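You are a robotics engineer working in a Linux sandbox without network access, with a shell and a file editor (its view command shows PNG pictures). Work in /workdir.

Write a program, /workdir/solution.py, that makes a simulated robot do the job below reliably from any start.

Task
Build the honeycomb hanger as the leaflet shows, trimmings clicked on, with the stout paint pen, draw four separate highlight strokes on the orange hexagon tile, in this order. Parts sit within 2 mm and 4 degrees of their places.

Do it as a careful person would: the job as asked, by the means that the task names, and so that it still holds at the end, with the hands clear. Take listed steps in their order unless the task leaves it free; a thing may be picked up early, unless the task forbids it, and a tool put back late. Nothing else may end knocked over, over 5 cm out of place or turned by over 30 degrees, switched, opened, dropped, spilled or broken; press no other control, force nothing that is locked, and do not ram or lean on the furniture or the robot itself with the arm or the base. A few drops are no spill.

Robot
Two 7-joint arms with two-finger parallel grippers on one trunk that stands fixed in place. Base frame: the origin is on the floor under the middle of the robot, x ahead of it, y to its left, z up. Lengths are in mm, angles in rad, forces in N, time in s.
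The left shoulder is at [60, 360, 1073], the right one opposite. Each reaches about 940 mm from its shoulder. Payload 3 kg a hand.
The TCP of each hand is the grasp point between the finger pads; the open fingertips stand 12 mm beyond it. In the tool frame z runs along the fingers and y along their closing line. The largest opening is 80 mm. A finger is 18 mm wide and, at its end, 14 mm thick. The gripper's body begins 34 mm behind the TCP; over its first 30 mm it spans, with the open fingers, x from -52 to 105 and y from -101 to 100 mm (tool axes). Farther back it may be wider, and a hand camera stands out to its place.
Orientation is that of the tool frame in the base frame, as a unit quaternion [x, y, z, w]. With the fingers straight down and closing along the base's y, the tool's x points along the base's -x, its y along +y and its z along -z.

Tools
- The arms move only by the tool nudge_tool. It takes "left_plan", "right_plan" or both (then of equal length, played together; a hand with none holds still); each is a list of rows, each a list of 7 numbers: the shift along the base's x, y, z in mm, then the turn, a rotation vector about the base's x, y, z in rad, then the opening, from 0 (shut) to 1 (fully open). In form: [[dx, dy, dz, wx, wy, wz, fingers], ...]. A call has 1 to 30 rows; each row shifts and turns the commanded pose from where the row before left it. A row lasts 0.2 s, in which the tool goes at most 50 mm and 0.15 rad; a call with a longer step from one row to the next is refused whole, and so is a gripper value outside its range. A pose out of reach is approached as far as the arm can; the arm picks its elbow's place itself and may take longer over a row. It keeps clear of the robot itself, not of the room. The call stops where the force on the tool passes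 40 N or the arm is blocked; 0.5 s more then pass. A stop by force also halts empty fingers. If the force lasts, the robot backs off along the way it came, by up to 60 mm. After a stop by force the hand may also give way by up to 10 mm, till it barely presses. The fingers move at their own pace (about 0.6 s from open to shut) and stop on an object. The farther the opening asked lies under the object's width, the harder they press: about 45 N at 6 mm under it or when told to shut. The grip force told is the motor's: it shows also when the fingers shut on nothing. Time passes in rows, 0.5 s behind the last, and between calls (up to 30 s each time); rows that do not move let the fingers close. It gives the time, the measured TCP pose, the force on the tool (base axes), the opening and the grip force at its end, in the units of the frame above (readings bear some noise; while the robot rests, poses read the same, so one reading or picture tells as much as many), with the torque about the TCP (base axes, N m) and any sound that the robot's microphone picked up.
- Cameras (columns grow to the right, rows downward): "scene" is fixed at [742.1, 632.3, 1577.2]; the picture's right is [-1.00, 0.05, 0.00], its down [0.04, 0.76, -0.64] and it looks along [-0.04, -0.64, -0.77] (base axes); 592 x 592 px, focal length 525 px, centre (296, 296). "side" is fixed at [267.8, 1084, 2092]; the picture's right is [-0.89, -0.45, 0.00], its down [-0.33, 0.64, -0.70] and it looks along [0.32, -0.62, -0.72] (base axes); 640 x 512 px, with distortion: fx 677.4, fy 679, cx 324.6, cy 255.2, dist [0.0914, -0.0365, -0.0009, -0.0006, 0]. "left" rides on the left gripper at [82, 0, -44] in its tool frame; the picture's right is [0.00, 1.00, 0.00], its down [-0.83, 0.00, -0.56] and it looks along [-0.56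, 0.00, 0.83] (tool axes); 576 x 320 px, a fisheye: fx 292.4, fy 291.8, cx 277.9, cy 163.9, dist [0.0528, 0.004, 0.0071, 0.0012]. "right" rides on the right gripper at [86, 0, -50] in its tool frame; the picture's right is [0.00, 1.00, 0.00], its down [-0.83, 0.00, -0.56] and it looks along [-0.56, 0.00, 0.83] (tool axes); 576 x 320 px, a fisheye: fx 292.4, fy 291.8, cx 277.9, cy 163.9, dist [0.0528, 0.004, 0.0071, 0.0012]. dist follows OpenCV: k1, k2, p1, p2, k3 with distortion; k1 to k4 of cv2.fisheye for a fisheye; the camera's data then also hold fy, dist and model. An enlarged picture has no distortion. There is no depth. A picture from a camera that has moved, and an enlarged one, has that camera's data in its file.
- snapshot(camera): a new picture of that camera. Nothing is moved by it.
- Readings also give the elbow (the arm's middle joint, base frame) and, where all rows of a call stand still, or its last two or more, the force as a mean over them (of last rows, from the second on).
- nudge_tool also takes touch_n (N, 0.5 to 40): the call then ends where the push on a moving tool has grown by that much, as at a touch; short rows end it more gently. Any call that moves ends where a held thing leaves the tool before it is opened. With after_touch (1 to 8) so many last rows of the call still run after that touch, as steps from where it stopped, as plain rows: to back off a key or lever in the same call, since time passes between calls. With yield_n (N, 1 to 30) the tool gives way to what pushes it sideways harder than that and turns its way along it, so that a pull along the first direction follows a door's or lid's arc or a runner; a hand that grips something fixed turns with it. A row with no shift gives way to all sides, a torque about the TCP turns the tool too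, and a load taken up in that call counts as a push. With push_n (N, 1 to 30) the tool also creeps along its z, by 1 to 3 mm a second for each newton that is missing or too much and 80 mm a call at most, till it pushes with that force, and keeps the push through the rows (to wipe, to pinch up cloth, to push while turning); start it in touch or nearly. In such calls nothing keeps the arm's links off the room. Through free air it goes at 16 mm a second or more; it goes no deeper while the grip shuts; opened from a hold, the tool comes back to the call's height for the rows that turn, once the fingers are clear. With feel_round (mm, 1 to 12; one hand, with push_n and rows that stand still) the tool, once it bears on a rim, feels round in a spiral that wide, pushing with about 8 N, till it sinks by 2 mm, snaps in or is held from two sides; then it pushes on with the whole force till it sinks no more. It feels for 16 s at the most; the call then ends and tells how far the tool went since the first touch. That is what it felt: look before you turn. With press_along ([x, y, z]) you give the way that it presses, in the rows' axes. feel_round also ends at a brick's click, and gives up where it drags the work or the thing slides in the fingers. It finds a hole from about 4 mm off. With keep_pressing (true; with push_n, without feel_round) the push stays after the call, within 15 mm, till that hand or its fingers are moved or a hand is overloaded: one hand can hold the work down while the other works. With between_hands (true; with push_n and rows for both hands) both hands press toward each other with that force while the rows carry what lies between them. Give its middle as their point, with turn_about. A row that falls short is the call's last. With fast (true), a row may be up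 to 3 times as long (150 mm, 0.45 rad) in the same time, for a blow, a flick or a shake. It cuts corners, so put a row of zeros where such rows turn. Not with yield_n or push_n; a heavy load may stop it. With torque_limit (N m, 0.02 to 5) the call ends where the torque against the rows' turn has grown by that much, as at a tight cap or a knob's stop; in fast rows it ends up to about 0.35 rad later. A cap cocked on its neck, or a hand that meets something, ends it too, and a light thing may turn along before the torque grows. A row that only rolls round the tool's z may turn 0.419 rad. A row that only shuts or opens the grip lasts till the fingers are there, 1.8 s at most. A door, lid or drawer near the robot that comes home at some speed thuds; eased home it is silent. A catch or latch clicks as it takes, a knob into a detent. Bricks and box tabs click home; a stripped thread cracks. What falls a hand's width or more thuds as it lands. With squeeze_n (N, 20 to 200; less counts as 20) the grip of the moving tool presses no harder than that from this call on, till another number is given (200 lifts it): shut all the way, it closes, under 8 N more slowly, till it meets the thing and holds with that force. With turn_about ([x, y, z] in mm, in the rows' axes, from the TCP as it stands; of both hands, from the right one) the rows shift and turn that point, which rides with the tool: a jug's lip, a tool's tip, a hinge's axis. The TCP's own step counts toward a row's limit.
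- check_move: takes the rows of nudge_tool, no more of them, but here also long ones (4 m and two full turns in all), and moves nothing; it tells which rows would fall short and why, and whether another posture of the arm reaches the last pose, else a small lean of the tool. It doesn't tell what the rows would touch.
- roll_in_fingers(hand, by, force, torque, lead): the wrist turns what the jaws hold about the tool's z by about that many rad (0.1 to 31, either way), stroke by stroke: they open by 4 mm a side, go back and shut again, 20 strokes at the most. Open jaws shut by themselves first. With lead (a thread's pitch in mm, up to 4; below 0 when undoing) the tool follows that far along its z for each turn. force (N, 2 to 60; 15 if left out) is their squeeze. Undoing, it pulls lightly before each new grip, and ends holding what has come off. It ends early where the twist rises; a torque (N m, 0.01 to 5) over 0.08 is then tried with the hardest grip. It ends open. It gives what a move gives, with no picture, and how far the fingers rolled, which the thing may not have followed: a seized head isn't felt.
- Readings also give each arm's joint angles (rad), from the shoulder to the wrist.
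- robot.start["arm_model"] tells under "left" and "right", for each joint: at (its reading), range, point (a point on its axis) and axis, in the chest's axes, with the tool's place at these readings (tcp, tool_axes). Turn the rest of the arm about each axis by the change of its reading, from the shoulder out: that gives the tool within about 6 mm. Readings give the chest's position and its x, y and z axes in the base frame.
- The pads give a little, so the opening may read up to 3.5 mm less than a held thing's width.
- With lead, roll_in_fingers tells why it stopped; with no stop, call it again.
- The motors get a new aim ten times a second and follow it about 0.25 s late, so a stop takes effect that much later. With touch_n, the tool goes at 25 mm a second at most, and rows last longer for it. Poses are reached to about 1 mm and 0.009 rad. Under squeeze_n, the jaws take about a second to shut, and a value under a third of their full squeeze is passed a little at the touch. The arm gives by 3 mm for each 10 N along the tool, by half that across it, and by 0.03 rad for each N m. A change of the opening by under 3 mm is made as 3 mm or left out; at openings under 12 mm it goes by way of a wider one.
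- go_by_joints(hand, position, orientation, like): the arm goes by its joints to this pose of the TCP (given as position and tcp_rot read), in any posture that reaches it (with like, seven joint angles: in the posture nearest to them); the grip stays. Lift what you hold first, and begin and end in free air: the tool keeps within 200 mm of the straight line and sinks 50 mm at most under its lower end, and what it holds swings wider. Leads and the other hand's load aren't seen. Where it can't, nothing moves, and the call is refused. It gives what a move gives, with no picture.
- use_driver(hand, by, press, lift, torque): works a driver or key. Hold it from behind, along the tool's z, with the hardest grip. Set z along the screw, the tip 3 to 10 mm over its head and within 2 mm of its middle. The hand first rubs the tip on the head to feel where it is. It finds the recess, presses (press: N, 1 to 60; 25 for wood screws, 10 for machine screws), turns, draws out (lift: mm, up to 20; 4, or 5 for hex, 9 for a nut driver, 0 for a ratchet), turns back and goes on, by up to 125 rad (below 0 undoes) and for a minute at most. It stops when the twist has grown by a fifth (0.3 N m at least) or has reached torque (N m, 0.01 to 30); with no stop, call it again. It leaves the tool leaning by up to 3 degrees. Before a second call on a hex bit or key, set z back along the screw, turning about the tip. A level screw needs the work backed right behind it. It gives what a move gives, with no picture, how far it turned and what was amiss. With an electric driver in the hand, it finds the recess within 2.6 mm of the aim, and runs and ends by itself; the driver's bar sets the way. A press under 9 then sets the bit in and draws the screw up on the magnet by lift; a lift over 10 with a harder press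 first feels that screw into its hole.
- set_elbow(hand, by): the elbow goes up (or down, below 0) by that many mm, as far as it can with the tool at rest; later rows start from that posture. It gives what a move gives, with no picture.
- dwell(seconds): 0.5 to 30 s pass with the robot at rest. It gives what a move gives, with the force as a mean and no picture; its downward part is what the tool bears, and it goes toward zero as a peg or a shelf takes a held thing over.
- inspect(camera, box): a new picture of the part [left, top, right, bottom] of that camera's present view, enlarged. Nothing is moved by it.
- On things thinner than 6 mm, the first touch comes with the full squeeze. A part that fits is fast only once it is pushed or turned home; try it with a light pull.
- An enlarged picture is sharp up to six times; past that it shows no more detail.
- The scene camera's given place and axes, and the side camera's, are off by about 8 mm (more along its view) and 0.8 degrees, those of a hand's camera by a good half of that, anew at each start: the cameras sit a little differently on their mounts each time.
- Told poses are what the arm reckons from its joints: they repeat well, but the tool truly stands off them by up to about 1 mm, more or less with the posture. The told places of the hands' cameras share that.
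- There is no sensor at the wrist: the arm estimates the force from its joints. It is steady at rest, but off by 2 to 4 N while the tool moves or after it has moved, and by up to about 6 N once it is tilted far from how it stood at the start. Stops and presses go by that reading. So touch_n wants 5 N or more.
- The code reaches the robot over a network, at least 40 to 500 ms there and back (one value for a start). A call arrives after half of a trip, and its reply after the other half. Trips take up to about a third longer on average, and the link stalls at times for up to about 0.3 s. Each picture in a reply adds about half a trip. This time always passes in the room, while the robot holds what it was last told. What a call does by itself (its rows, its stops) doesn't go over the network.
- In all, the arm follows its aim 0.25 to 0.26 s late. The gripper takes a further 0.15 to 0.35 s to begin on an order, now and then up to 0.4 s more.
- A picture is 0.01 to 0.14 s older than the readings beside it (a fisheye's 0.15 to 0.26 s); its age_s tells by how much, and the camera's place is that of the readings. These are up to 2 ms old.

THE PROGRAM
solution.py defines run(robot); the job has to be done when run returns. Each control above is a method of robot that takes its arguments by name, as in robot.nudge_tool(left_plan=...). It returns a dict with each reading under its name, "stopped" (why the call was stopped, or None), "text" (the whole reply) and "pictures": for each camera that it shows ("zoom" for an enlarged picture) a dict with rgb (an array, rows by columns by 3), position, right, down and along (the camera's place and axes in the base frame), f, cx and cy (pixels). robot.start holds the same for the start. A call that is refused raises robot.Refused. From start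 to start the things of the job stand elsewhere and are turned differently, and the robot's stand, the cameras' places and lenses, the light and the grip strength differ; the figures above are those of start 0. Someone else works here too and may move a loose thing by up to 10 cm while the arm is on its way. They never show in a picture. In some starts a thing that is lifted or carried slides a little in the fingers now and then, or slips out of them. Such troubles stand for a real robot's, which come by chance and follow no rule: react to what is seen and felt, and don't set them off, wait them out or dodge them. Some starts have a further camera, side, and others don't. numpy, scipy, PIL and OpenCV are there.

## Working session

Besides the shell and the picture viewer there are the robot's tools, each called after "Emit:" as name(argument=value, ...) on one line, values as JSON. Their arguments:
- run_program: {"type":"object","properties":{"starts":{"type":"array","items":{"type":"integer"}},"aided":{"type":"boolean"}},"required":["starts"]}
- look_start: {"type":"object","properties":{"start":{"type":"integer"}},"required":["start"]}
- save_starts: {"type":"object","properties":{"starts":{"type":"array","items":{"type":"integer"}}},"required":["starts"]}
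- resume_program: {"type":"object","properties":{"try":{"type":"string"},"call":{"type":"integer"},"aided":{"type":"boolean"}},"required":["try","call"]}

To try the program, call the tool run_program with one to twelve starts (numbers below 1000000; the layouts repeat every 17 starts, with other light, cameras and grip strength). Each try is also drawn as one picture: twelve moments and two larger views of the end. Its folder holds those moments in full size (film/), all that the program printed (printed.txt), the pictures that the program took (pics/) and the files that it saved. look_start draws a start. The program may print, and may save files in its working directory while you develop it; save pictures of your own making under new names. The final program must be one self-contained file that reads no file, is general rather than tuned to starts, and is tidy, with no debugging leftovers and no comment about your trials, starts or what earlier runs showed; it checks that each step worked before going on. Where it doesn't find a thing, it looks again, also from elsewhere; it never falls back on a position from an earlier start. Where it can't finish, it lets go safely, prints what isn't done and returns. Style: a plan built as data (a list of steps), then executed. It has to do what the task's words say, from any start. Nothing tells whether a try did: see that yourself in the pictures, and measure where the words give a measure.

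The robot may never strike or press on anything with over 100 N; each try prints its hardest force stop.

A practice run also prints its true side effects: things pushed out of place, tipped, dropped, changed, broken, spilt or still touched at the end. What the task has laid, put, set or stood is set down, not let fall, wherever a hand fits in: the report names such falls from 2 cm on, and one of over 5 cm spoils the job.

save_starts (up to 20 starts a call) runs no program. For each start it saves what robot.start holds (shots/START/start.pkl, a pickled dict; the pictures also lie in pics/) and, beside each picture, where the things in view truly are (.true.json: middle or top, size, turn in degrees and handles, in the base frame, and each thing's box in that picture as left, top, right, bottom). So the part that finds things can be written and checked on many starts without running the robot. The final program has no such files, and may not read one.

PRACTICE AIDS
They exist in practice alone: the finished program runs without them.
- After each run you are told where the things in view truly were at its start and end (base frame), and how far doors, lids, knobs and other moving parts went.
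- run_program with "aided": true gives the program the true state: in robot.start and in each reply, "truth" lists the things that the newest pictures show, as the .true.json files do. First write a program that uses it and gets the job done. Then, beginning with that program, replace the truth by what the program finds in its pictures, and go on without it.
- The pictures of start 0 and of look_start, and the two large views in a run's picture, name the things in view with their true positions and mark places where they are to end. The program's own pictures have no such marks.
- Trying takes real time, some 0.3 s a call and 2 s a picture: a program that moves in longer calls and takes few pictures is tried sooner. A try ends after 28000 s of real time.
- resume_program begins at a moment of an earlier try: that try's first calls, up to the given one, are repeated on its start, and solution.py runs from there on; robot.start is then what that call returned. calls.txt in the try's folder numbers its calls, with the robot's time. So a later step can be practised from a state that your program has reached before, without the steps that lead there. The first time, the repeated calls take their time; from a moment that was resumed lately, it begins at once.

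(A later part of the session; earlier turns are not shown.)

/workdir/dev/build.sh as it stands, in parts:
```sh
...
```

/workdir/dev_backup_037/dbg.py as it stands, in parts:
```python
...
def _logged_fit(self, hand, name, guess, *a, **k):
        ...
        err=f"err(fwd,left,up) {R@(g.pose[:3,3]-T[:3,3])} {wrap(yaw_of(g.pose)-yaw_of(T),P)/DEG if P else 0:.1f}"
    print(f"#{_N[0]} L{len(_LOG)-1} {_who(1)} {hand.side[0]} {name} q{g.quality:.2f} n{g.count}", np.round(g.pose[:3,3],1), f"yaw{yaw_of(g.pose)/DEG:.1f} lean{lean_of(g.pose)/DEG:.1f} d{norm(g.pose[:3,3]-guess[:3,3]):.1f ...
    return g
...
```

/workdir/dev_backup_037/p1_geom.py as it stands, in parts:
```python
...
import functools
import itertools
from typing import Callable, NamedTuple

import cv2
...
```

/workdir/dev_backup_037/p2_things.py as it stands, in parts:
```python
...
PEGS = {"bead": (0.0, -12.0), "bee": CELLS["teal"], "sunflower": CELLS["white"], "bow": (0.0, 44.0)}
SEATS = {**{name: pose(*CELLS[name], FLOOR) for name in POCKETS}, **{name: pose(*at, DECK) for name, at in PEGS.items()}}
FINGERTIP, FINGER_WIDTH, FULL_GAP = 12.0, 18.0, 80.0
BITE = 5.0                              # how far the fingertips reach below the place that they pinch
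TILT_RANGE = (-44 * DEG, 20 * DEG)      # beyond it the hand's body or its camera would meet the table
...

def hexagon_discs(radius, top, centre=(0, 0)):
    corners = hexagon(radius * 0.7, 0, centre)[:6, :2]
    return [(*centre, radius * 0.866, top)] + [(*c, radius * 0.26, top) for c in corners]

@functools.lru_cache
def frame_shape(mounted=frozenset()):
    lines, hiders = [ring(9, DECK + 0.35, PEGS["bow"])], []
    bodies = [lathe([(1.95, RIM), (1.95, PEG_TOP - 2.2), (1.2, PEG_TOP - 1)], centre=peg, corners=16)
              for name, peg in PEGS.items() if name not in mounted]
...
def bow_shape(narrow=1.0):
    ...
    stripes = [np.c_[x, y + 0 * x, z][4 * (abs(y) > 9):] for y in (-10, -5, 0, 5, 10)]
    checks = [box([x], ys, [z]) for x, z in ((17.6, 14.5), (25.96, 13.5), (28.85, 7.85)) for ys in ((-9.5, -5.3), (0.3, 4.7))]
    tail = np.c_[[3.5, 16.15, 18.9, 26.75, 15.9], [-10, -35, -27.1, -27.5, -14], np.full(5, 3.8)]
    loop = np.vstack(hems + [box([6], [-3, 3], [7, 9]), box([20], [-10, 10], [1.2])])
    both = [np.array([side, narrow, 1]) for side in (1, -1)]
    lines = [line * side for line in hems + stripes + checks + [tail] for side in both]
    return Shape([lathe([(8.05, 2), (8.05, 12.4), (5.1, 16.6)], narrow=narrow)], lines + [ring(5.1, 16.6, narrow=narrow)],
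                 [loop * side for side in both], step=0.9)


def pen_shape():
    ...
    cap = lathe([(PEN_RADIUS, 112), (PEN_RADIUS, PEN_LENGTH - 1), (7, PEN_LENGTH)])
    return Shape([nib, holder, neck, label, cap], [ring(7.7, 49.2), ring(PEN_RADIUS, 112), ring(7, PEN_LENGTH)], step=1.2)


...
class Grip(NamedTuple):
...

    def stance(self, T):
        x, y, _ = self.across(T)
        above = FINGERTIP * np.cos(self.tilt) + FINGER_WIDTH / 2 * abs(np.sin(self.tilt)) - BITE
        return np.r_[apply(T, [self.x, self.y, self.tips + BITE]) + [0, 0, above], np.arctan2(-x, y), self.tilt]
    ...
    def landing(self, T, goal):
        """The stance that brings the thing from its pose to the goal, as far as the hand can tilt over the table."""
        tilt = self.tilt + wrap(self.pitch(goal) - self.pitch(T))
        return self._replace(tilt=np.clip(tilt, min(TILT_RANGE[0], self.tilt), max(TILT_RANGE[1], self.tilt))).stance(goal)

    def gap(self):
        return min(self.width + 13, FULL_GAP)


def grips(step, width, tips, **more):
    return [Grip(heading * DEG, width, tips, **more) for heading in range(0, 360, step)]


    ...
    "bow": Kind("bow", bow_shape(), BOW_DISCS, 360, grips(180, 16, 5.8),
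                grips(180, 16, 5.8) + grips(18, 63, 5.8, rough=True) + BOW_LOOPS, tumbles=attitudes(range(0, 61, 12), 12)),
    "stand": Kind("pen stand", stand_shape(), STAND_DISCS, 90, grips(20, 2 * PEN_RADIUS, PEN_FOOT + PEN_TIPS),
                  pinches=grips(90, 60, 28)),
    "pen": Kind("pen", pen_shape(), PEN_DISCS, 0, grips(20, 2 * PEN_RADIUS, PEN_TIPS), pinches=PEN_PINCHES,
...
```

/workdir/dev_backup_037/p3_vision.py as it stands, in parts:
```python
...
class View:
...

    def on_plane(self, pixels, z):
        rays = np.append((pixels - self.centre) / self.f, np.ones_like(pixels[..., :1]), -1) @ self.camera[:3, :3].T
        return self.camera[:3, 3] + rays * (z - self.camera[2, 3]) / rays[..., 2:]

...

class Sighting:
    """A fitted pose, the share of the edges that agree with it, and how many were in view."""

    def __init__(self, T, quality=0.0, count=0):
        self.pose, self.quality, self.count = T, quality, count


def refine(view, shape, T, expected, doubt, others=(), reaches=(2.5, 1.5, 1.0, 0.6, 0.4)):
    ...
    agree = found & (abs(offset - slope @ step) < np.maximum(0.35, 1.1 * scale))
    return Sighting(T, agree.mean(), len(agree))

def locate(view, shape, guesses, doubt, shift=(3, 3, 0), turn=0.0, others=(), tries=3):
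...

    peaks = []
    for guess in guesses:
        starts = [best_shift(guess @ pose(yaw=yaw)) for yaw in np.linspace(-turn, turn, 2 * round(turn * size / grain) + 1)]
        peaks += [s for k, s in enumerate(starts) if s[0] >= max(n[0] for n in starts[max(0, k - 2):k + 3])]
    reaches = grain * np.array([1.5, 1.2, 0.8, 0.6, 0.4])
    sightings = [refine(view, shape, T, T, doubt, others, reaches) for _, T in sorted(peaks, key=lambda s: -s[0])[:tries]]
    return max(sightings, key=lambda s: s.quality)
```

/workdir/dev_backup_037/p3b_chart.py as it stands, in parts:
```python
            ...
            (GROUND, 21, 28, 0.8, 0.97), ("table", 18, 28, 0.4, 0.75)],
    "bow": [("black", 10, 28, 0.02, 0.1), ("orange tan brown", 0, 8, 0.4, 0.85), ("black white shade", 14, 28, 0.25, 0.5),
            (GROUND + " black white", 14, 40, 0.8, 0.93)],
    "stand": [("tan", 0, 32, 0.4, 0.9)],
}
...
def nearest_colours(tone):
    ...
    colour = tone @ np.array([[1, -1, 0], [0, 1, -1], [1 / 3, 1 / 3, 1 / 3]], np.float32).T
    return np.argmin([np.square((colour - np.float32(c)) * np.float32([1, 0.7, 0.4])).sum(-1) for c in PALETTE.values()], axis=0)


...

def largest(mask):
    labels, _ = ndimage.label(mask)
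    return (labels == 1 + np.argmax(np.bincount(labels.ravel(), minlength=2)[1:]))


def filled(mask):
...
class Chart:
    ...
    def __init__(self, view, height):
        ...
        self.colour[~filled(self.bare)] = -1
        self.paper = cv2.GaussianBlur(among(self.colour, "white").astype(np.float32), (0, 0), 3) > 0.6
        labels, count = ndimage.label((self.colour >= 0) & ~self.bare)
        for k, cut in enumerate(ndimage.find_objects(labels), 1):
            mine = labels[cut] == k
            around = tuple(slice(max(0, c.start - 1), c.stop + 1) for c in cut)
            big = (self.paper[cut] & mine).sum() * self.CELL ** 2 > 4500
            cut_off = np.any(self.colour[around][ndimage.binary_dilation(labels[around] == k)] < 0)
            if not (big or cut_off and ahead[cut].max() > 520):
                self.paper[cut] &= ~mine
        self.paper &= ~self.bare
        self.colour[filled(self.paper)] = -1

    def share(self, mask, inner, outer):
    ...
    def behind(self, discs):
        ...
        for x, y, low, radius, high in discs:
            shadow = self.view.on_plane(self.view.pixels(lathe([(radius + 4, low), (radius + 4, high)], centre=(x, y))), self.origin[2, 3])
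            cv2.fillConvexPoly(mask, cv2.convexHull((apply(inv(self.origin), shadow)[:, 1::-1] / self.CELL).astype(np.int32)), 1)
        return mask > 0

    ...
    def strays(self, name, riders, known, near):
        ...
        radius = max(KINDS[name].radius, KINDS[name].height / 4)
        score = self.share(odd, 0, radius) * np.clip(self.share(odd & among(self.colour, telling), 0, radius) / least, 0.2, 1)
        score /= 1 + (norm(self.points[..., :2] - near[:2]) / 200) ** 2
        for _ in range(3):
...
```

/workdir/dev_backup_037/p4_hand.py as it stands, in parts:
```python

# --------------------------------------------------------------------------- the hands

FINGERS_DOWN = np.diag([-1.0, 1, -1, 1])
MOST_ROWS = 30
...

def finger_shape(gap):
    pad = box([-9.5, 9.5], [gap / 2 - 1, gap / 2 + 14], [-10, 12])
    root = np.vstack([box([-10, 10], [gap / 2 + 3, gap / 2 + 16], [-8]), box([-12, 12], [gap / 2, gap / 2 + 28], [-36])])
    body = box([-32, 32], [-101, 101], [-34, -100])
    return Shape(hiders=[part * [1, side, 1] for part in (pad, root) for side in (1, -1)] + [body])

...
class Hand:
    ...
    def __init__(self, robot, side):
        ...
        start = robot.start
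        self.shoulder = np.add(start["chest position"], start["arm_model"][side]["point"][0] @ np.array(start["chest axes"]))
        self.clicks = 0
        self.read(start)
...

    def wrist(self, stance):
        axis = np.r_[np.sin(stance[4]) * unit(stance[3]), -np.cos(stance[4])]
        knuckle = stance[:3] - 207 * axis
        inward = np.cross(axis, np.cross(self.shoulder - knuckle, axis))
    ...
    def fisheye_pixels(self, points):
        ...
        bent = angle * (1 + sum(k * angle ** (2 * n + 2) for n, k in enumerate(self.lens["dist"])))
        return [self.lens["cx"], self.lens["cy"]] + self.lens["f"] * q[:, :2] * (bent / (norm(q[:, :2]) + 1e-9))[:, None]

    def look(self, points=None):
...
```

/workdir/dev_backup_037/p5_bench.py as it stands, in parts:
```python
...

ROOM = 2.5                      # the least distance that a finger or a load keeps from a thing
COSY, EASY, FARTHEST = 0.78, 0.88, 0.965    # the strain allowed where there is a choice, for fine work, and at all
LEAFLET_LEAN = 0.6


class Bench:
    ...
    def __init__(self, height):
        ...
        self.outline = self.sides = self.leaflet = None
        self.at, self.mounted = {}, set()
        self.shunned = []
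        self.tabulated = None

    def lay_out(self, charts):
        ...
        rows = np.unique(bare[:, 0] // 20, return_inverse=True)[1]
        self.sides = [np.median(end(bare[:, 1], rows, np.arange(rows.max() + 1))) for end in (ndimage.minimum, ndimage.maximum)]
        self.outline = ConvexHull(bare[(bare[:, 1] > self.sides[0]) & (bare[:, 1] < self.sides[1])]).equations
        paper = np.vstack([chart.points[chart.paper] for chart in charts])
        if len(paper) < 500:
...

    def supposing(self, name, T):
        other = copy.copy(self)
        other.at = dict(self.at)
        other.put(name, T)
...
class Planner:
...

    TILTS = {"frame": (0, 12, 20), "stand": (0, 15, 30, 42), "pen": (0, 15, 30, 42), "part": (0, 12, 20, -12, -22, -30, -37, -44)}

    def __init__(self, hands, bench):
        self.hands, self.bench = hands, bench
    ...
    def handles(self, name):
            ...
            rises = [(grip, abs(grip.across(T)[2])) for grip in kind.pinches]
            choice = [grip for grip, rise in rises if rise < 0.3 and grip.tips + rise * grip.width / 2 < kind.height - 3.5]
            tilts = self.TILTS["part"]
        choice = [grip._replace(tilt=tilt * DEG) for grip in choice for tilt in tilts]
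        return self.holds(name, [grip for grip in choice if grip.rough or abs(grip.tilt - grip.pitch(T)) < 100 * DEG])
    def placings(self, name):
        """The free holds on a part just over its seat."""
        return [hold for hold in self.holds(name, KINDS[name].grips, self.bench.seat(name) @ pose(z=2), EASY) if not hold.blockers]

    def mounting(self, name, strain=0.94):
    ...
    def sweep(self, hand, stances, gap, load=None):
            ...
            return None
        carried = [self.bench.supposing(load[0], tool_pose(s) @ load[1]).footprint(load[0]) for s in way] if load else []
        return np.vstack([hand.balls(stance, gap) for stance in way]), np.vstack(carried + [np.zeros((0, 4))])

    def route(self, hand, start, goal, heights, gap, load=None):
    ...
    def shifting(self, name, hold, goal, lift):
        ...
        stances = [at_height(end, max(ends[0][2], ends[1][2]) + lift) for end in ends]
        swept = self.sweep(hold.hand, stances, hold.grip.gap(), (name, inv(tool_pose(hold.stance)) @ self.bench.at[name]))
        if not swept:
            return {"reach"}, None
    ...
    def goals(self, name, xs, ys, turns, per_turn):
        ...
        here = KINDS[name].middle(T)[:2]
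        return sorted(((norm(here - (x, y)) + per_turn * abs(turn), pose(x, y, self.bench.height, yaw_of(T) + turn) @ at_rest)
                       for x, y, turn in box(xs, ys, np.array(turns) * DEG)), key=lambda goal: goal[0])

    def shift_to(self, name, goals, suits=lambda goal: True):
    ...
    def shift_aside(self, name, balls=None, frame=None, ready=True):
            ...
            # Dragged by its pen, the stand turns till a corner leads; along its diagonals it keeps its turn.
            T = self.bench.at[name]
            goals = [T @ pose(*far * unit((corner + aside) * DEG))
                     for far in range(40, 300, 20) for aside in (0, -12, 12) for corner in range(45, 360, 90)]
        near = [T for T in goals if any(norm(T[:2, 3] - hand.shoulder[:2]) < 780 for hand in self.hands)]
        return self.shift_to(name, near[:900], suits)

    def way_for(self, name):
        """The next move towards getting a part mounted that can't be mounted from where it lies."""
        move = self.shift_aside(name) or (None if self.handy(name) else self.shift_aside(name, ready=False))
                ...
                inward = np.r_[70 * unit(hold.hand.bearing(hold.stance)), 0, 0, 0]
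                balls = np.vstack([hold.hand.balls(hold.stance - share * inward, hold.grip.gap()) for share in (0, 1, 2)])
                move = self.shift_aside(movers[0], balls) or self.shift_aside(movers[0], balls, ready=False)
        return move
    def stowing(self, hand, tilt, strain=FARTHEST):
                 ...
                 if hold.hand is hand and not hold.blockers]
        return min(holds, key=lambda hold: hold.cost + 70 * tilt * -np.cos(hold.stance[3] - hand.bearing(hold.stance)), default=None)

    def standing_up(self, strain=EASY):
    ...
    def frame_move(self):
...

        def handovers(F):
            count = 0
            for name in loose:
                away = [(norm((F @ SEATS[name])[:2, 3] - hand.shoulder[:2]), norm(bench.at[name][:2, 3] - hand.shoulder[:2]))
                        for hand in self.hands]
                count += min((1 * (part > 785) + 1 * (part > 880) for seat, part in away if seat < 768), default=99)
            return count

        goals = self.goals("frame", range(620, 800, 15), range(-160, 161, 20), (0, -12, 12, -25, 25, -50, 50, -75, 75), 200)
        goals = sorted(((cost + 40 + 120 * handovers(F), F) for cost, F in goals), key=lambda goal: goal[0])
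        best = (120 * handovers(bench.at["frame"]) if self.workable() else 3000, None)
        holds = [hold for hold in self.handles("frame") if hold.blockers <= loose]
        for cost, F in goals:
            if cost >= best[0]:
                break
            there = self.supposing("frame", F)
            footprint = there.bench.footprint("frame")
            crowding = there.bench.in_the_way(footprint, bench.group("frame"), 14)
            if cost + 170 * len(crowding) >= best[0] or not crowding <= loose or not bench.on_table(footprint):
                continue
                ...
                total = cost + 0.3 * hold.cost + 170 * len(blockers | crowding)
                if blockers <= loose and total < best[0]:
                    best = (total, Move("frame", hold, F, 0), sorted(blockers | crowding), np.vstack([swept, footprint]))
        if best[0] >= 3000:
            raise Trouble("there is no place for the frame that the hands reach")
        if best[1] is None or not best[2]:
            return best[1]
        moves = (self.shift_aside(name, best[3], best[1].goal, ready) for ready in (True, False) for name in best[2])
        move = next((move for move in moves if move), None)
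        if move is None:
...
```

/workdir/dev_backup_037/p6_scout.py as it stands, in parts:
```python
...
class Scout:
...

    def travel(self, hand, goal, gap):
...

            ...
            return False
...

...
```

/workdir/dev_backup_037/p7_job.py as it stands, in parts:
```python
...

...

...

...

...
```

```bash
cd /workdir/tmp; cat > tidy1.py <<'EOF'
from ed import sub
f='p2_things.py'
sub(f,'''SEATS = {**{name: pose(*CELLS[name], FLOOR) for name in POCKETS}, **{name: pose(*at, DECK) for name, at in PEGS.items()}}
''','''SEATS = {**{name: pose(*CELLS[name], FLOOR) for name in POCKETS},
         **{name: pose(*peg, DECK) for name, peg in PEGS.items()}}
''')
sub(f,'''    checks = [box([x], ys, [z]) for x, z in ((17.6, 14.5), (25.96, 13.5), (28.85, 7.85)) for ys in ((-9.5, -5.3), (0.3, 4.7))]
''','''    checks = [box([x], ys, [z]) for x, z in ((17.6, 14.5), (25.96, 13.5), (28.85, 7.85))
              for ys in ((-9.5, -5.3), (0.3, 4.7))]
''')
sub(f,'''    return Shape([lathe([(8.05, 2), (8.05, 12.4), (5.1, 16.6)], narrow=narrow)], lines + [ring(5.1, 16.6, narrow=narrow)],
                 [loop * side for side in both], step=0.9)
''','''    knot = lathe([(8.05, 2), (8.05, 12.4), (5.1, 16.6)], narrow=narrow)
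    return Shape([knot], lines + [ring(5.1, 16.6, narrow=narrow)], [loop * side for side in both], step=0.9)
''')
sub(f,'''    return Shape([nib, holder, neck, label, cap], [ring(7.7, 49.2), ring(PEN_RADIUS, 112), ring(7, PEN_LENGTH)], step=1.2)
''','''    rims = [ring(7.7, 49.2), ring(PEN_RADIUS, 112), ring(7, PEN_LENGTH)]
    return Shape([nib, holder, neck, label, cap], rims, step=1.2)
''')
sub(f,'''        tilt = self.tilt + wrap(self.pitch(goal) - self.pitch(T))
        return self._replace(tilt=np.clip(tilt, min(TILT_RANGE[0], self.tilt), max(TILT_RANGE[1], self.tilt))).stance(goal)
''','''        tilt = self.tilt + wrap(self.pitch(goal) - self.pitch(T))
        tilt = np.clip(tilt, min(TILT_RANGE[0], self.tilt), max(TILT_RANGE[1], self.tilt))
        return self._replace(tilt=tilt).stance(goal)
''')
sub(f,'''                grips(180, 16, 5.8) + grips(18, 63, 5.8, rough=True) + BOW_LOOPS, tumbles=attitudes(range(0, 61, 12), 12)),
''','''                grips(180, 16, 5.8) + grips(18, 63, 5.8, rough=True) + BOW_LOOPS,
                tumbles=attitudes(range(0, 61, 12), 12)),
''')
sub(f,'''def hexagon_discs(radius, top, centre=(0, 0)):
''','''def hexagon_discs(radius, top, centre=(0, 0)):
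    """Discs (x, y, radius, top) that fill a hexagon."""
''')
sub(f,'''def frame_shape(mounted=frozenset()):
''','''def frame_shape(mounted=frozenset()):
    """The frame with these parts on it."""
''')
sub(f,'''def grips(step, width, tips, **more):
''','''def grips(step, width, tips, **more):
    """The same grip from all sides, in steps of that many degrees."""
''')
sub(f,'''    def stance(self, T):
        x, y, _''','''    def stance(self, T):
        """The hand's stance for this grip on the thing at this pose."""
        x, y, _''')
sub(f,'''    def gap(self):
''','''    def gap(self):
        """How wide the fingers open for it."""
''')
f='p3_vision.py'
sub(f,'''    peaks = []
    for guess in guesses:
        starts = [best_shift(guess @ pose(yaw=yaw)) for yaw in np.linspace(-turn, turn, 2 * round(turn * size / grain) + 1)]
''','''    peaks, yaws = [], np.linspace(-turn, turn, 2 * round(turn * size / grain) + 1)
    for guess in guesses:
        starts = [best_shift(guess @ pose(yaw=yaw)) for yaw in yaws]
''')
sub(f,'''    reaches = grain * np.array([1.5, 1.2, 0.8, 0.6, 0.4])
    sightings = [refine(view, shape, T, T, doubt, others, reaches) for _, T in sorted(peaks, key=lambda s: -s[0])[:tries]]
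    return max(sightings, key=lambda s: s.quality)
''','''    peaks.sort(key=lambda peak: -peak[0])
    reaches = grain * np.array([1.5, 1.2, 0.8, 0.6, 0.4])
    return max((refine(view, shape, T, T, doubt, others, reaches) for _, T in peaks[:tries]), key=BY_QUALITY)
''')
sub(f,'''class Sighting:
    """A fitted pose, the share of the edges that agree with it, and how many were in view."""

    def __init__(self, T, quality=0.0, count=0):
        self.pose, self.quality, self.count = T, quality, count
''','''class Sighting(NamedTuple):
    """A fitted pose, and the share of the edges in view that agree with it."""

    pose: np.ndarray
    quality: float = 0.0


BY_QUALITY = operator.attrgetter("quality")
''')
sub(f,'return Sighting(T, agree.mean(), len(agree))','return Sighting(T, agree.mean())')
sub('p1_geom.py','import itertools\n','import itertools\nimport operator\n')
sub('dbg.py',' n{g.count}',' n0')
sub(f,'''    def on_plane(self, pixels, z):
''','''    def on_plane(self, pixels, z):
        """The points at that height which the pixels show."""
''')
f='p3b_chart.py'
sub(f,'''    "bow": [("black", 10, 28, 0.02, 0.1), ("orange tan brown", 0, 8, 0.4, 0.85), ("black white shade", 14, 28, 0.25, 0.5),
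            (GROUND + " black white", 14, 40, 0.8, 0.93)],
''','''    "bow": [("black", 10, 28, 0.02, 0.1), ("orange tan brown", 0, 8, 0.4, 0.85),
            ("black white shade", 14, 28, 0.25, 0.5), (GROUND + " black white", 14, 40, 0.8, 0.93)],
''')
sub(f,'''    return np.argmin([np.square((colour - np.float32(c)) * np.float32([1, 0.7, 0.4])).sum(-1) for c in PALETTE.values()], axis=0)
''','''    weights = np.float32([1, 0.7, 0.4])
    return np.argmin([np.square((colour - np.float32(entry)) * weights).sum(-1) for entry in PALETTE.values()], axis=0)
''')
sub(f,'''            shadow = self.view.on_plane(self.view.pixels(lathe([(radius + 4, low), (radius + 4, high)], centre=(x, y))), self.origin[2, 3])
            cv2.fillConvexPoly(mask, cv2.convexHull((apply(inv(self.origin), shadow)[:, 1::-1] / self.CELL).astype(np.int32)), 1)
''','''            pixels = self.view.pixels(lathe([(radius + 4, low), (radius + 4, high)], centre=(x, y)))
            shadow = apply(inv(self.origin), self.view.on_plane(pixels, self.origin[2, 3]))
            cv2.fillConvexPoly(mask, cv2.convexHull((shadow[:, 1::-1] / self.CELL).astype(np.int32)), 1)
''')
sub(f,'''        score = self.share(odd, 0, radius) * np.clip(self.share(odd & among(self.colour, telling), 0, radius) / least, 0.2, 1)
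''','''        told = self.share(odd & among(self.colour, telling), 0, radius)
        score = self.share(odd, 0, radius) * np.clip(told / least, 0.2, 1)
''')
sub(f,'''def largest(mask):
    labels, _ = ndimage.label(mask)
    return (labels == 1 + np.argmax(np.bincount(labels.ravel(), minlength=2)[1:]))
''','''def largest(mask):
    """The largest connected part of a mask."""
    labels, _ = ndimage.label(mask)
    return labels == 1 + np.argmax(np.bincount(labels.ravel(), minlength=2)[1:])
''')
sub(f,'''        self.paper = cv2.GaussianBlur(among(self.colour, "white").astype(np.float32), (0, 0), 3) > 0.6
        labels, count = ndimage.label((self.colour >= 0) & ~self.bare)
        for k, cut in enumerate(ndimage.find_objects(labels), 1):
            mine = labels[cut] == k
            around = tuple(slice(max(0, c.start - 1), c.stop + 1) for c in cut)
            big = (self.paper[cut] & mine).sum() * self.CELL ** 2 > 4500
            cut_off = np.any(self.colour[around][ndimage.binary_dilation(labels[around] == k)] < 0)
            if not (big or cut_off and ahead[cut].max() > 520):
                self.paper[cut] &= ~mine
        self.paper &= ~self.bare
        self.colour[filled(self.paper)] = -1
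''','''        self.paper = self.find_paper(ahead)
        self.colour[filled(self.paper)] = -1

    def find_paper(self, ahead):
        """The white of the leaflet: patches that are larger than any part, or far off and cut by the view's edge."""
        paper = cv2.GaussianBlur(among(self.colour, "white").astype(np.float32), (0, 0), 3) > 0.6
        labels, _ = ndimage.label((self.colour >= 0) & ~self.bare)
        for k, cut in enumerate(ndimage.find_objects(labels), 1):
            mine = labels[cut] == k
            around = tuple(slice(max(0, c.start - 1), c.stop + 1) for c in cut)
            big = (paper[cut] & mine).sum() * self.CELL ** 2 > 4500
            cut_off = np.any(self.colour[around][ndimage.binary_dilation(labels[around] == k)] < 0)
            if not (big or cut_off and ahead[cut].max() > 520):
                paper[cut] &= ~mine
        return paper & ~self.bare
''')
f='p4_hand.py'
sub(f,'''
# --------------------------------------------------------------------------- the hands''','''

# --------------------------------------------------------------------------- the hands''')
sub(f,'''def finger_shape(gap):
''','''def finger_shape(gap):
    """What the hand hides from its own camera."""
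''')
sub(f,'''    root = np.vstack([box([-10, 10], [gap / 2 + 3, gap / 2 + 16], [-8]), box([-12, 12], [gap / 2, gap / 2 + 28], [-36])])
''','''    root = np.vstack([box([-10, 10], [gap / 2 + 3, gap / 2 + 16], [-8]),
                      box([-12, 12], [gap / 2, gap / 2 + 28], [-36])])
''')
sub(f,'''        self.shoulder = np.add(start["chest position"], start["arm_model"][side]["point"][0] @ np.array(start["chest axes"]))
''','''        first_joint = start["arm_model"][side]["point"][0]
        self.shoulder = np.add(start["chest position"], first_joint @ np.array(start["chest axes"]))
''')
sub(f,'''        return [self.lens["cx"], self.lens["cy"]] + self.lens["f"] * q[:, :2] * (bent / (norm(q[:, :2]) + 1e-9))[:, None]
''','''        centre = [self.lens["cx"], self.lens["cy"]]
        return centre + self.lens["f"] * q[:, :2] * (bent / (norm(q[:, :2]) + 1e-9))[:, None]
''')
sub(f,'''    def wrist(self, stance):
''','''    def wrist(self, stance):
        """Where the forearm ends."""
''')
f='p5_bench.py'
sub(f,'''        self.sides = [np.median(end(bare[:, 1], rows, np.arange(rows.max() + 1))) for end in (ndimage.minimum, ndimage.maximum)]
''','''        self.sides = [np.median(end(bare[:, 1], rows, np.arange(rows.max() + 1)))
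                      for end in (ndimage.minimum, ndimage.maximum)]
''')
sub(f,'''    TILTS = {"frame": (0, 12, 20), "stand": (0, 15, 30, 42), "pen": (0, 15, 30, 42), "part": (0, 12, 20, -12, -22, -30, -37, -44)}
''','''    TILTS = {"frame": (0, 12, 20), "stand": (0, 15, 30, 42), "pen": (0, 15, 30, 42),
             "part": (0, 12, 20, -12, -22, -30, -37, -44)}
''')
sub(f,'''            choice = [grip for grip, rise in rises if rise < 0.3 and grip.tips + rise * grip.width / 2 < kind.height - 3.5]
''','''            choice = [grip for grip, rise in rises
                      if rise < 0.3 and grip.tips + rise * grip.width / 2 < kind.height - 3.5]
''')
sub(f,'''        return [hold for hold in self.holds(name, KINDS[name].grips, self.bench.seat(name) @ pose(z=2), EASY) if not hold.blockers]
''','''        holds = self.holds(name, KINDS[name].grips, self.bench.seat(name) @ pose(z=2), EASY)
        return [hold for hold in holds if not hold.blockers]
''')
sub(f,'''        carried = [self.bench.supposing(load[0], tool_pose(s) @ load[1]).footprint(load[0]) for s in way] if load else []
        return np.vstack([hand.balls(stance, gap) for stance in way]), np.vstack(carried + [np.zeros((0, 4))])
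''','''        carried = [np.zeros((0, 4))]
        if load:
            name, held = load
            carried = [self.bench.supposing(name, tool_pose(stance) @ held).footprint(name) for stance in way]
        return np.vstack([hand.balls(stance, gap) for stance in way]), np.vstack(carried)
''')
sub(f,'''        swept = self.sweep(hold.hand, stances, hold.grip.gap(), (name, inv(tool_pose(hold.stance)) @ self.bench.at[name]))
''','''        held = inv(tool_pose(hold.stance)) @ self.bench.at[name]
        swept = self.sweep(hold.hand, stances, hold.grip.gap(), (name, held))
''')
sub(f,'''        return sorted(((norm(here - (x, y)) + per_turn * abs(turn), pose(x, y, self.bench.height, yaw_of(T) + turn) @ at_rest)
                       for x, y, turn in box(xs, ys, np.array(turns) * DEG)), key=lambda goal: goal[0])
''','''        goals = [(norm(here - (x, y)) + per_turn * abs(turn), pose(x, y, self.bench.height, yaw_of(T) + turn) @ at_rest)
                 for x, y, turn in box(xs, ys, np.array(turns) * DEG)]
        return sorted(goals, key=lambda goal: goal[0])
''')
sub(f,'''                balls = np.vstack([hold.hand.balls(hold.stance - share * inward, hold.grip.gap()) for share in (0, 1, 2)])
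''','''                balls = np.vstack([hold.hand.balls(hold.stance - k * inward, hold.grip.gap()) for k in range(3)])
''')
sub(f,'''        return min(holds, key=lambda hold: hold.cost + 70 * tilt * -np.cos(hold.stance[3] - hand.bearing(hold.stance)), default=None)
''','''        return min(holds, key=lambda hold: hold.cost - 70 * tilt * np.cos(hold.stance[3] - hand.bearing(hold.stance)),
                   default=None)
''')
sub(f,'''        def handovers(F):
            count = 0
            for name in loose:
                away = [(norm((F @ SEATS[name])[:2, 3] - hand.shoulder[:2]), norm(bench.at[name][:2, 3] - hand.shoulder[:2]))
                        for hand in self.hands]
                count += min((1 * (part > 785) + 1 * (part > 880) for seat, part in away if seat < 768), default=99)
            return count

        goals = self.goals("frame", range(620, 800, 15), range(-160, 161, 20), (0, -12, 12, -25, 25, -50, 50, -75, 75), 200)
''','''        def handovers(F):
            """About how many shifts the loose parts would need with the frame at that pose."""
            count = 0
            for name in loose:
                places = np.array([(F @ SEATS[name])[:2, 3], bench.at[name][:2, 3]])
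                away = [norm(places - hand.shoulder[:2]) for hand in self.hands]
                count += min((1 * (part > 785) + 1 * (part > 880) for seat, part in away if seat < 768), default=99)
            return count

        turns = (0, -12, 12, -25, 25, -50, 50, -75, 75)
        goals = self.goals("frame", range(620, 800, 15), range(-160, 161, 20), turns, 200)
''')
sub(f,'''        best = (120 * handovers(bench.at["frame"]) if self.workable() else 3000, None)
        holds = [hold for hold in self.handles("frame") if hold.blockers <= loose]
        for cost, F in goals:
            if cost >= best[0]:
                break
''','''        least = 120 * handovers(bench.at["frame"]) if self.workable() else HOPELESS
        best, obstacles, lane = None, [], None
        holds = [hold for hold in self.handles("frame") if hold.blockers <= loose]
        for cost, F in goals:
            if cost >= least:
                break
''')
sub(f,'if cost + 170 * len(crowding) >= best[0] or','if cost + 170 * len(crowding) >= least or')
sub(f,'''                if blockers <= loose and total < best[0]:
                    best = (total, Move("frame", hold, F, 0), sorted(blockers | crowding), np.vstack([swept, footprint]))
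        if best[0] >= 3000:
            raise Trouble("there is no place for the frame that the hands reach")
        if best[1] is None or not best[2]:
            return best[1]
        moves = (self.shift_aside(name, best[3], best[1].goal, ready) for ready in (True, False) for name in best[2])
''','''                if blockers <= loose and total < least:
                    least, best = total, Move("frame", hold, F, 0)
                    obstacles, lane = sorted(blockers | crowding), np.vstack([swept, footprint])
        if least >= HOPELESS:
            raise Trouble("there is no place for the frame that the hands reach")
        if not obstacles:
            return best
        moves = (self.shift_aside(name, lane, best.goal, ready) for ready in (True, False) for name in obstacles)
''')
sub(f,'''ROOM = 2.5                      # the least distance that a finger or a load keeps from a thing
COSY, EASY, FARTHEST = 0.78, 0.88, 0.965    # the strain allowed where there is a choice, for fine work, and at all
LEAFLET_LEAN = 0.6
''','''ROOM = 2.5                                  # the least distance that a finger or a load keeps from a thing
COSY, EASY, FARTHEST = 0.78, 0.88, 0.965    # the strain allowed where there is a choice, for fine work, and at all
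LEAFLET_LEAN = 0.6                          # how far the leaflet leans back for each mm of its height
HOPELESS = 3000                             # the cost from which a move is not worth making
''')
sub(f,'''        self.at, self.mounted = {}, set()
        self.shunned = []
        self.tabulated = None
''','''        self.at, self.mounted = {}, set()
        self.shunned = []       # the stances in which a hand has failed
        self.tabulated = None   # the things' discs, kept till one of them moves
''')
sub(f,'''    def supposing(self, name, T):
        other = copy''','''    def supposing(self, name, T):
        """The bench as it would be with a thing at that pose."""
        other = copy''')
f='p6_scout.py'
sub(f,'''        if above < 0 or not self.bench.in_the_way(self.bench.footprint(name) * [1, 1, 0, 1] + [0, 0, self.bench.height, 0], {name}, 0):
''','''        beneath = self.bench.footprint(name) * [1, 1, 0, 1] + [0, 0, self.bench.height, 0]
        if above < 0 or not self.bench.in_the_way(beneath, {name}, 0):
''')
sub(f,'''        others = [(KINDS[other].shape, T) for other, T in self.bench.at.items() if other in ("stand", "pen") and other != name]
''','''        others = [(KINDS[other].shape, T) for other, T in self.bench.at.items() if other in {"stand", "pen"} - {name}]
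''')
sub(f,'''others), key=lambda s: s.quality)''','''others), key=BY_QUALITY)''')
sub(f,'''        if name == "stand" and "pen" not in {*self.bench.at, *self.fallen} and not self.load and not self.sight_stowed_pen(hand):
''','''        pen_expected = name == "stand" and "pen" not in {*self.bench.at, *self.fallen} and not self.load
        if pen_expected and not self.sight_stowed_pen(hand):
''')
sub(f,'''    def overlook(self, hand, lookout):
''','''    def overlook(self, hand, lookout):
        """Charts the table from a lookout."""
''')
sub(f,'''    def survey(self):
''','''    def survey(self):
        """Finds the table, the leaflet and all the things."""
''')
sub(f,'''    def travel(self, hand, goal, gap):
''','''    def travel(self, hand, goal, gap):
        """Brings a hand to the goal, with the other one out of its way."""
''')
f='p7_job.py'
sub(f,'''            stance = hand.wound(grip.stance(self.bench.at[name]))
            stance[2] += max(0, self.bench.height - 0.5 - apply(self.bench.at[name], KINDS[name].shape.points)[:, 2].min())
            blockers = self.bench.in_the_way(hand.balls(stance, grip.gap()), self.bench.group(name), 0)
            if norm(stance[:2] - hold.stance[:2]) > 10 or height and (blockers - hold.blockers or askew != self.bench.askew(name)):
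                return False
''','''            T = self.bench.at[name]
            stance = hand.wound(grip.stance(T))
            stance[2] += max(0, self.bench.height - 0.5 - apply(T, KINDS[name].shape.points)[:, 2].min())
            blockers = self.bench.in_the_way(hand.balls(stance, grip.gap()), self.bench.group(name), 0)
            unforeseen = blockers - hold.blockers or askew != self.bench.askew(name)
            if norm(stance[:2] - hold.stance[:2]) > 10 or height and unforeseen:
                return False
''')
sub(f,'''        if askew or load.gap < 6 or not self.sight(hand, name, 25 if grip.rough else 12, np.pi if grip.rough or name == "stand" else 0.3):
''','''        turn = np.pi if grip.rough or name == "stand" else 0.3
        if askew or load.gap < 6 or not self.sight(hand, name, 25 if grip.rough else 12, turn):
''')
sub(f,'''        for hand, stance in [self.placed[name]] + [(hold.hand, hold.stance) for hold in self.planner.placings(name)[:2]]:
''','''        other_sides = [(hold.hand, hold.stance) for hold in self.planner.placings(name)[:2]]
        for hand, stance in [self.placed[name]] + other_sides:
''')
sub(f,'''            if (found.quality > CONVINCING and norm(miss[:2, 3]) < 2 and abs(miss[2, 3]) < 2.5 and lean_of(miss) < 4 * DEG
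                    and (not kind.period or abs(wrap(yaw_of(miss), kind.period)) < turn)):
                return True
''','''            in_place = norm(miss[:2, 3]) < 2 and abs(miss[2, 3]) < 2.5 and lean_of(miss) < 4 * DEG
            in_line = not kind.period or abs(wrap(yaw_of(miss), kind.period)) < turn
            if found.quality > CONVINCING and in_place and in_line:
                return True
''')
sub(f,'''            move = self.stand_trail and self.planner.shift_to("stand", [pose(*spot) @ self.stand_trail[-1] for spot in spots])
            if not move:
                break
''','''            goals = [pose(*spot) @ home for home in self.stand_trail[-1:] for spot in spots]
            move = self.planner.shift_to("stand", goals)
            if move is None:
                break
''')
sub(f,'key=lambda sighting: sighting.quality','key=BY_QUALITY')
sub(f,'''    def bring_frame(self):
''','''    def bring_frame(self):
        """Slides the frame to where the hands can work on it, first clearing its way."""
''')
sub(f,'''    def carry(self, goal):
''','''    def carry(self, goal):
        """Brings the load to the goal, as low over the table as it can go."""
''')
sub(f,'''    def mount(self, name):
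''','''    def mount(self, name):
        """Puts a part on its seat, clicks it home if it is a trimming, and sees that it sits right."""
''')
sub(f,'''    def draw(self, y):
''','''    def draw(self, y):
        """Draws a stroke on the orange tile, pressing harder till it shows."""
''')
EOF
python3 tidy1.py && cd .. && dev/build.sh && awk 'length>120 {print FILENAME":"FNR":"$0}' solution.py
cat > tmp/same.py <<'EOF'
"""same.py RUN..: the current code, replayed on a tape, must make the same calls."""
import pickle,sys,glob,cv2,numpy as np
src=''.join(open(f).read() for f in sorted(glob.glob('/workdir/dev/p[0-9]*_*.py')))
for run in sys.argv[1:]:
    d=glob.glob('/workdir/runs/'+run+'*')[0]; out=[]; G={'print':lambda *a:out.append(' '.join(map(str,a)))}; exec(compile(src,'sol','exec'),G)
    tape=pickle.load(open(d+'/tape.pkl','rb')); un=lambda rep:{**rep,'pictures':{c:{**p,'rgb':cv2.imdecode(p['rgb'],1)} for c,p in rep['pictures'].items()}}
    class Stop(BaseException): pass
    class R:
        start=un(tape[0][2]); Refused=KeyError; n=0
        def __getattr__(s,name):
            def fn(**k):
                s.n+=1; nm,k0,rep=tape[s.n]
                same=nm==name and k.keys()==k0.keys() and all(k[a]==k0[a] if isinstance(k[a],str) else np.shape(k[a])==np.shape(k0[a]) and np.allclose(k[a],k0[a],atol=1e-3) for a in k)
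                if not same: print(run,'DIVERGED at',s.n,name,nm); raise Stop
                return un(rep)
            return fn
    r=R()
    try: G['run'](r); print(run,'same',r.n,len(tape)-1,out)
    except Stop: print(out)
EOF
(python3 tmp/same.py 037_start63 037_start65 037_start67 & python3 tmp/same.py 037_start64 037_start66 037_start76; wait)
```

```text
built 0.5843548774719238
037_start63 same 279 279 ['lay the white tile into the frame: the left hand did not get there (stopped in row 12 (left hand): the held thing left the tool; the commanded pose is now the measured one)', 'the white tile fell', 'done']
037_start65 same 271 271 ['done']
037_start67 same 303 303 ['done']
037_start64 same 302 302 ['click the red bead on: the left hand did not get there (stopped in row 10 (left hand): the held thing left the tool; the commanded pose is now the measured one)', 'the red bead fell', 'done']
037_start66 same 284 284 ['done']
037_start76 same 272 272 ['done']
```

```bash
cd /workdir; echo "5 orange white teal bead sunflower bee bow pen" > dev/drops.txt; dev/build.sh dev/dbg.py
```

```text
built 0.5313754081726074
```

Emit:
run_program(starts=[2,5,8], aided=true)

```text
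start 2: the program ran to its end; ended at 813 s after 459 calls; force stops 0; side effects: none; picture: runs/038_start2/film.png
truly, at the start (base frame, mm): honeycomb frame middle [819.0, -60.0, 753.0], turned -97.0 degrees; teal hexagon tile middle [620.0, -8.0, 747.0], turned -45.0 degrees; orange hexagon tile middle [753.0, 401.0, 747.0], turned -147.0 degrees; white hexagon tile middle [601.0, 146.0, 747.0], turned -109.0 degrees; red bead middle [762.0, 266.0, 747.0], turned -141.0 degrees; small sunflower middle [697.0, 207.0, 747.0], turned -112.0 degrees; gingham bow middle [658.0, -138.0, 748.0], turned 22.0 degrees; resin bee middle [682.0, 296.0, 747.0], turned -14.0 degrees; stout paint pen middle [781.0, -257.0, 811.0], turned -129.0 degrees; pen stand middle [780.0, -257.0, 763.0], turned -129.0 degrees
truly, at the end (base frame, mm): honeycomb frame middle [732.0, 59.0, 753.0], turned -97.0 degrees; teal hexagon tile middle [722.0, 120.0, 753.0], turned -97.0 degrees; orange hexagon tile middle [680.0, 65.0, 753.0], turned -97.0 degrees; white hexagon tile middle [706.0, 3.0, 753.0], turned -157.0 degrees; red bead middle [702.0, 63.0, 767.0], turned -137.0 degrees; small sunflower middle [706.0, 3.0, 768.0], turned -133.0 degrees; gingham bow middle [746.0, 57.0, 768.0], turned -97.0 degrees; resin bee middle [721.0, 120.0, 768.0], turned -96.0 degrees; stout paint pen middle [783.0, -256.0, 812.0], turned 67.0 degrees
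@45 the orange tile fell
@86 the white tile fell
@139 the teal tile fell
@184 the red bead fell
@225 the sunflower fell
@278 the bee fell
@319 the bow fell
@372 the pen fell
@459 done

start 5: the program ran to its end; ended at 729 s after 313 calls; force stops 0; side effects: none; picture: runs/038_start5/film.png
truly, at the start (base frame, mm): honeycomb frame middle [821.0, -96.0, 753.0], turned -94.0 degrees; teal hexagon tile middle [703.0, -341.0, 747.0], turned -89.0 degrees; orange hexagon tile middle [774.0, 299.0, 747.0], turned 7.0 degrees; white hexagon tile middle [789.0, 80.0, 747.0], turned -27.0 degrees; red bead middle [858.0, 155.0, 747.0], turned -45.0 degrees; small sunflower middle [642.0, -170.0, 747.0], turned -40.0 degrees; gingham bow middle [650.0, -83.0, 748.0], turned 139.0 degrees; resin bee middle [631.0, 44.0, 747.0], turned -144.0 degrees; stout paint pen middle [866.0, -356.0, 811.0], turned -128.0 degrees; pen stand middle [865.0, -356.0, 763.0], turned -128.0 degrees
truly, at the end (base frame, mm): honeycomb frame middle [713.0, -26.0, 753.0], turned -106.0 degrees; teal hexagon tile middle [711.0, 36.0, 753.0], turned -106.0 degrees; orange hexagon tile middle [662.0, -12.0, 753.0], turned -106.0 degrees; white hexagon tile middle [679.0, -78.0, 753.0], turned 14.0 degrees; red bead middle [684.0, -18.0, 767.0], turned -52.0 degrees; small sunflower middle [679.0, -78.0, 768.0], turned -34.0 degrees; gingham bow middle [692.0, -217.0, 748.0], turned 139.0 degrees; resin bee middle [661.0, 42.0, 749.0], turned 170.0 degrees; stout paint pen middle [866.0, -356.0, 811.0], turned -128.0 degrees
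@57 the orange tile fell
@90 the white tile fell
@147 the teal tile fell
@192 the red bead fell
@233 the sunflower fell
@286 the bee fell
@290 click the bee on: the bee could not be taken
@294 click the bee on: the bee could not be taken
@298 click the bee on: the bee could not be taken
@301 click the bee on: the bee could not be taken
@309 click the bee on: the bee could not be taken
@312 click the bee on: the bee could not be taken
@313 not done: click the bee on; click the bow on; draw stroke 1; draw stroke 2; draw stroke 3; draw stroke 4; put the pen back; put the pen stand back

start 8: the program ran to its end; ended at 652 s after 365 calls; force stops 0; side effects: none; picture: runs/038_start8/film.png
truly, at the start (base frame, mm): honeycomb frame middle [837.0, -68.0, 753.0], turned -85.0 degrees; teal hexagon tile middle [665.0, -336.0, 747.0], turned -167.0 degrees; orange hexagon tile middle [752.0, 301.0, 747.0], turned -167.0 degrees; white hexagon tile middle [757.0, 184.0, 747.0], turned 153.0 degrees; red bead middle [585.0, 132.0, 747.0], turned 169.0 degrees; small sunflower middle [612.0, -90.0, 747.0], turned 113.0 degrees; gingham bow middle [774.0, -496.0, 748.0], turned -57.0 degrees; resin bee middle [658.0, 19.0, 747.0], turned -129.0 degrees; stout paint pen middle [772.0, -358.0, 811.0], turned -102.0 degrees; pen stand middle [771.0, -359.0, 763.0], turned -102.0 degrees
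truly, at the end (base frame, mm): honeycomb frame middle [701.0, -19.0, 753.0], turned -86.0 degrees; teal hexagon tile middle [678.0, 38.0, 753.0], turned -146.0 degrees; orange hexagon tile middle [648.0, -23.0, 753.0], turned -86.0 degrees; white hexagon tile middle [686.0, -79.0, 753.0], turned 154.0 degrees; red bead middle [670.0, -22.0, 767.0], turned 110.0 degrees; small sunflower middle [686.0, -80.0, 768.0], turned 93.0 degrees; gingham bow middle [774.0, -496.0, 748.0], turned -57.0 degrees; resin bee middle [624.0, 30.0, 747.0], turned -113.0 degrees; stout paint pen middle [772.0, -358.0, 811.0], turned -102.0 degrees; pen stand middle [771.0, -359.0, 763.0], turned -102.0 degrees
@57 the orange tile fell
@90 the white tile fell
@137 the teal tile fell
@182 the red bead fell
@295 the sunflower fell
@336 the bee fell
@341 click the bee on: the bee could not be taken
@345 click the bee on: the bee could not be taken
@349 click the bee on: the bee could not be taken
@352 click the bee on: the bee could not be taken
@361 click the bee on: the bee could not be taken
@364 click the bee on: the bee could not be taken
@365 not done: click the bee on; click the bow on; draw stroke 1; draw stroke 2; draw stroke 3; draw stroke 4; put the pen back; put the pen stand back
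```

```bash
cd /workdir; sed -n '/^#28[4-9]/,/^#299/p' runs/038_start5/debug.txt | cut -c1-220 | head -50; echo; sed -n '/^#33[4-9]/,/^#346/p' runs/038_start8/debug.txt | cut -c1-220 | head -40; cat tmp/p2.py; cat tmp/d2.py
```

```text
#284 t531 carry<place<mount l 9r  -> [695.3  41.7 795.4] [-111.6    0.1] gap 31.1 0 F [-0.6 -0.6  1.3] TEST: the held thing left the tool 
click the bee on: the left hand did not get there (TEST: the held thing left the tool)
#285 t532 settle_grip<gone<clear_hands l 3r  -> [695.3  41.7 795.4] [-111.8    0. ] gap 0.0 36 F [-0.7 -0.6  1.2]  
#286 t534 settle_grip<gone<clear_hands l 3r  -> [695.3  41.7 795.4] [-111.8    0. ] gap 0.0 35 F [-0.6 -0.3  1. ]  
the bee fell
#287 t536 clear_hands<attempt<run l 9r  -> [695.7  41.9 914.9] [-111.8    0. ] gap 0.0 35 F [-1.3  0.9 -0.3]  
#288 t541 travel<overlook<search l 18r  -> [ 619.9  150.5 1089.3] [0.2 0. ] gap 79.4 0 F [ 0.5 -0.5 -0.3]  
#290 L104 FALLEN pick_out_stray<search<attempt l bee at [665.  42. 740.] mid [660.8  42.9 752.8] yaw167 lean23 true ([661.0, 42.0, 749.0], 170.0, 157, [736.0, 762.0]) 24.9s
click the bee on: the bee could not be taken
#291 t570 park<travel<overlook l 10r  -> [ 450.9  400.  1050.6] [0.1 0. ] gap 79.4 0 F [-0.7 -1.1  0.3]  
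#292 t573 travel<overlook<search r 10r  -> [ 619.1 -150.1 1089.4] [-0.  -0.3] gap 80.1 0 F [ 0.4 -2.4 -0.8]  
#294 L106 FALLEN pick_out_stray<search<attempt r bee at [663.  47. 740.] mid [660.6  42.5 749.5] yaw1 lean157 true ([661.0, 42.0, 749.0], 170.0, 157, [736.0, 762.0]) 23.3s
click the bee on: the bee could not be taken
#295 t601 park<travel<overlook r 10r  -> [ 449.7 -399.8 1050.3] [0.1 0.1] gap 80.1 0 F [ 0.6 -1.2 -2.4]  
#296 t605 travel<overlook<search l 14r  -> [ 700.1   60.  1089.5] [39.7 -0.1] gap 79.4 0 F [ 0.3 -1.6 -1.2]  
#298 L108 FALLEN pick_out_stray<search<attempt l bee at [662.  43. 740.] mid [658.7  43.2 747.9] yaw171 lean0 true ([661.0, 42.0, 749.0], 170.0, 157, [736.0, 762.0]) 25.0s
click the bee on: the bee could not be taken
#299 t636 travel<overlook<search l 16r  -> [ 640.1   60.7 1091.1] [-59.9   0.1] gap 79.4 0 F [ 0.3 -0.4  1. ]  

#334 t563 carry<place<mount r 8r  -> [661.7  35.7 798.2] [87.  -0.2] gap 31.5 0 F [-3.1 -0.2  2. ] TEST: the held thing left the tool 
click the bee on: the right hand did not get there (TEST: the held thing left the tool)
#335 t564 settle_grip<gone<clear_hands r 3r  -> [661.4  36.1 798.5] [86.9 -0.2] gap 0.0 29 F [-3.3 -0.9  1.7]  
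#336 t566 settle_grip<gone<clear_hands r 3r  -> [661.4  36.1 798.5] [86.9 -0.2] gap 0.0 30 F [-3.2 -0.9  1.8]  
the bee fell
#337 t568 clear_hands<attempt<run r 8r  -> [661.3  36.3 916.6] [86.8 -0.2] gap 0.0 29 F [-3.   0.   0.9]  
#338 t572 park<travel<overlook r 16r  -> [ 449.4 -399.8 1050.9] [-0.2  0.1] gap 0.0 30 F [-1.8 -0.7  3.2]  
#339 t574 travel<overlook<search l 10r  -> [ 620.   150.6 1090.6] [0.1 0.1] gap 80.1 0 F [ 1.1 -0.2 -0.4]  
#341 L116 FALLEN pick_out_stray<search<attempt l bee at [631.  28. 741.] mid [624.9  30.  749. ] yaw-112 lean0 true ([624.0, 30.0, 747.0], -113.0, 0, [740.0, 755.0]) 0.5s
click the bee on: the bee could not be taken
#342 t579 park<travel<overlook l 10r  -> [ 450.2  400.6 1052.2] [0.1 0.1] gap 80.1 0 F [ 0.2 -0.4  0.7]  
#343 t581 travel<overlook<search r 10r  -> [ 619.5 -149.4 1091.4] [0.1 0.3] gap 80.1 0 F [-2.3  0.2  1.2]  
#345 L118 FALLEN pick_out_stray<search<attempt r bee at [630.  32. 741.] mid [624.5  30.4 749. ] yaw-113 lean0 true ([624.0, 30.0, 747.0], -113.0, 0, [740.0, 755.0]) 0.5s
click the bee on: the bee could not be taken
#346 t586 park<travel<overlook r 10r  -> [ 449.5 -399.8 1051.2] [ 0.1 -0. ] gap 80.1 0 F [-1.6  0.   1.5]  
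import pickle,numpy as np,cv2,sys,glob
ims=[]
for a in sys.argv[1:]:
    run,calls=a.split(':'); T=pickle.load(open(glob.glob('/workdir/runs/'+run+'*')[0]+'/tape.pkl','rb'))
    for k in calls.split(','):
        k=int(k)
        while T[k][0]!='inspect': k+=1
        i=cv2.imdecode(T[k][2]['pictures']['zoom']['rgb'],1)[...,::-1]; ims.append(cv2.resize(i,(int(i.shape[1]*480/i.shape[0]),480),interpolation=cv2.INTER_AREA))
cv2.imwrite('/workdir/tmp/a.png',np.hstack(ims))
from c2 import *
from replay import *
b=bench_of('028_start26',382,globals()); P=Planner(hands_of(globals()),b)
L,_=runlog('031_start26'); b.put('pen',[e for e in L if e['call']==383][0]['pose'])
print({k:(T[:3,3].round(),round(yaw_of(T)/DEG)) for k,T in b.at.items()}); print(apply(b.at['pen'],[[0,0,0],[0,0,125]]))
H=P.handles('pen'); print(len(H))
for h in H[:40]: print(round(h.cost),h.hand.side,h.grip.tips,round(h.grip.tilt/DEG),round((h.grip.tilt-h.grip.pitch(b.at['pen']))/DEG),h.stance[:3],round(h.stance[3]/DEG),h.blockers, P.stowing(h.hand,h.grip.tilt-h.grip.pitch(b.at['pen'])) is not None)
print([ (h.hand.side,round(h.grip.tilt/DEG),h.grip.tips) for h in H if not h.blockers])
print(P.way_for('pen'))
```

```bash
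cd /workdir/tmp; python3 p2.py 038_start5:290,294 038_start8:341,345
```

```text
(no output)
```

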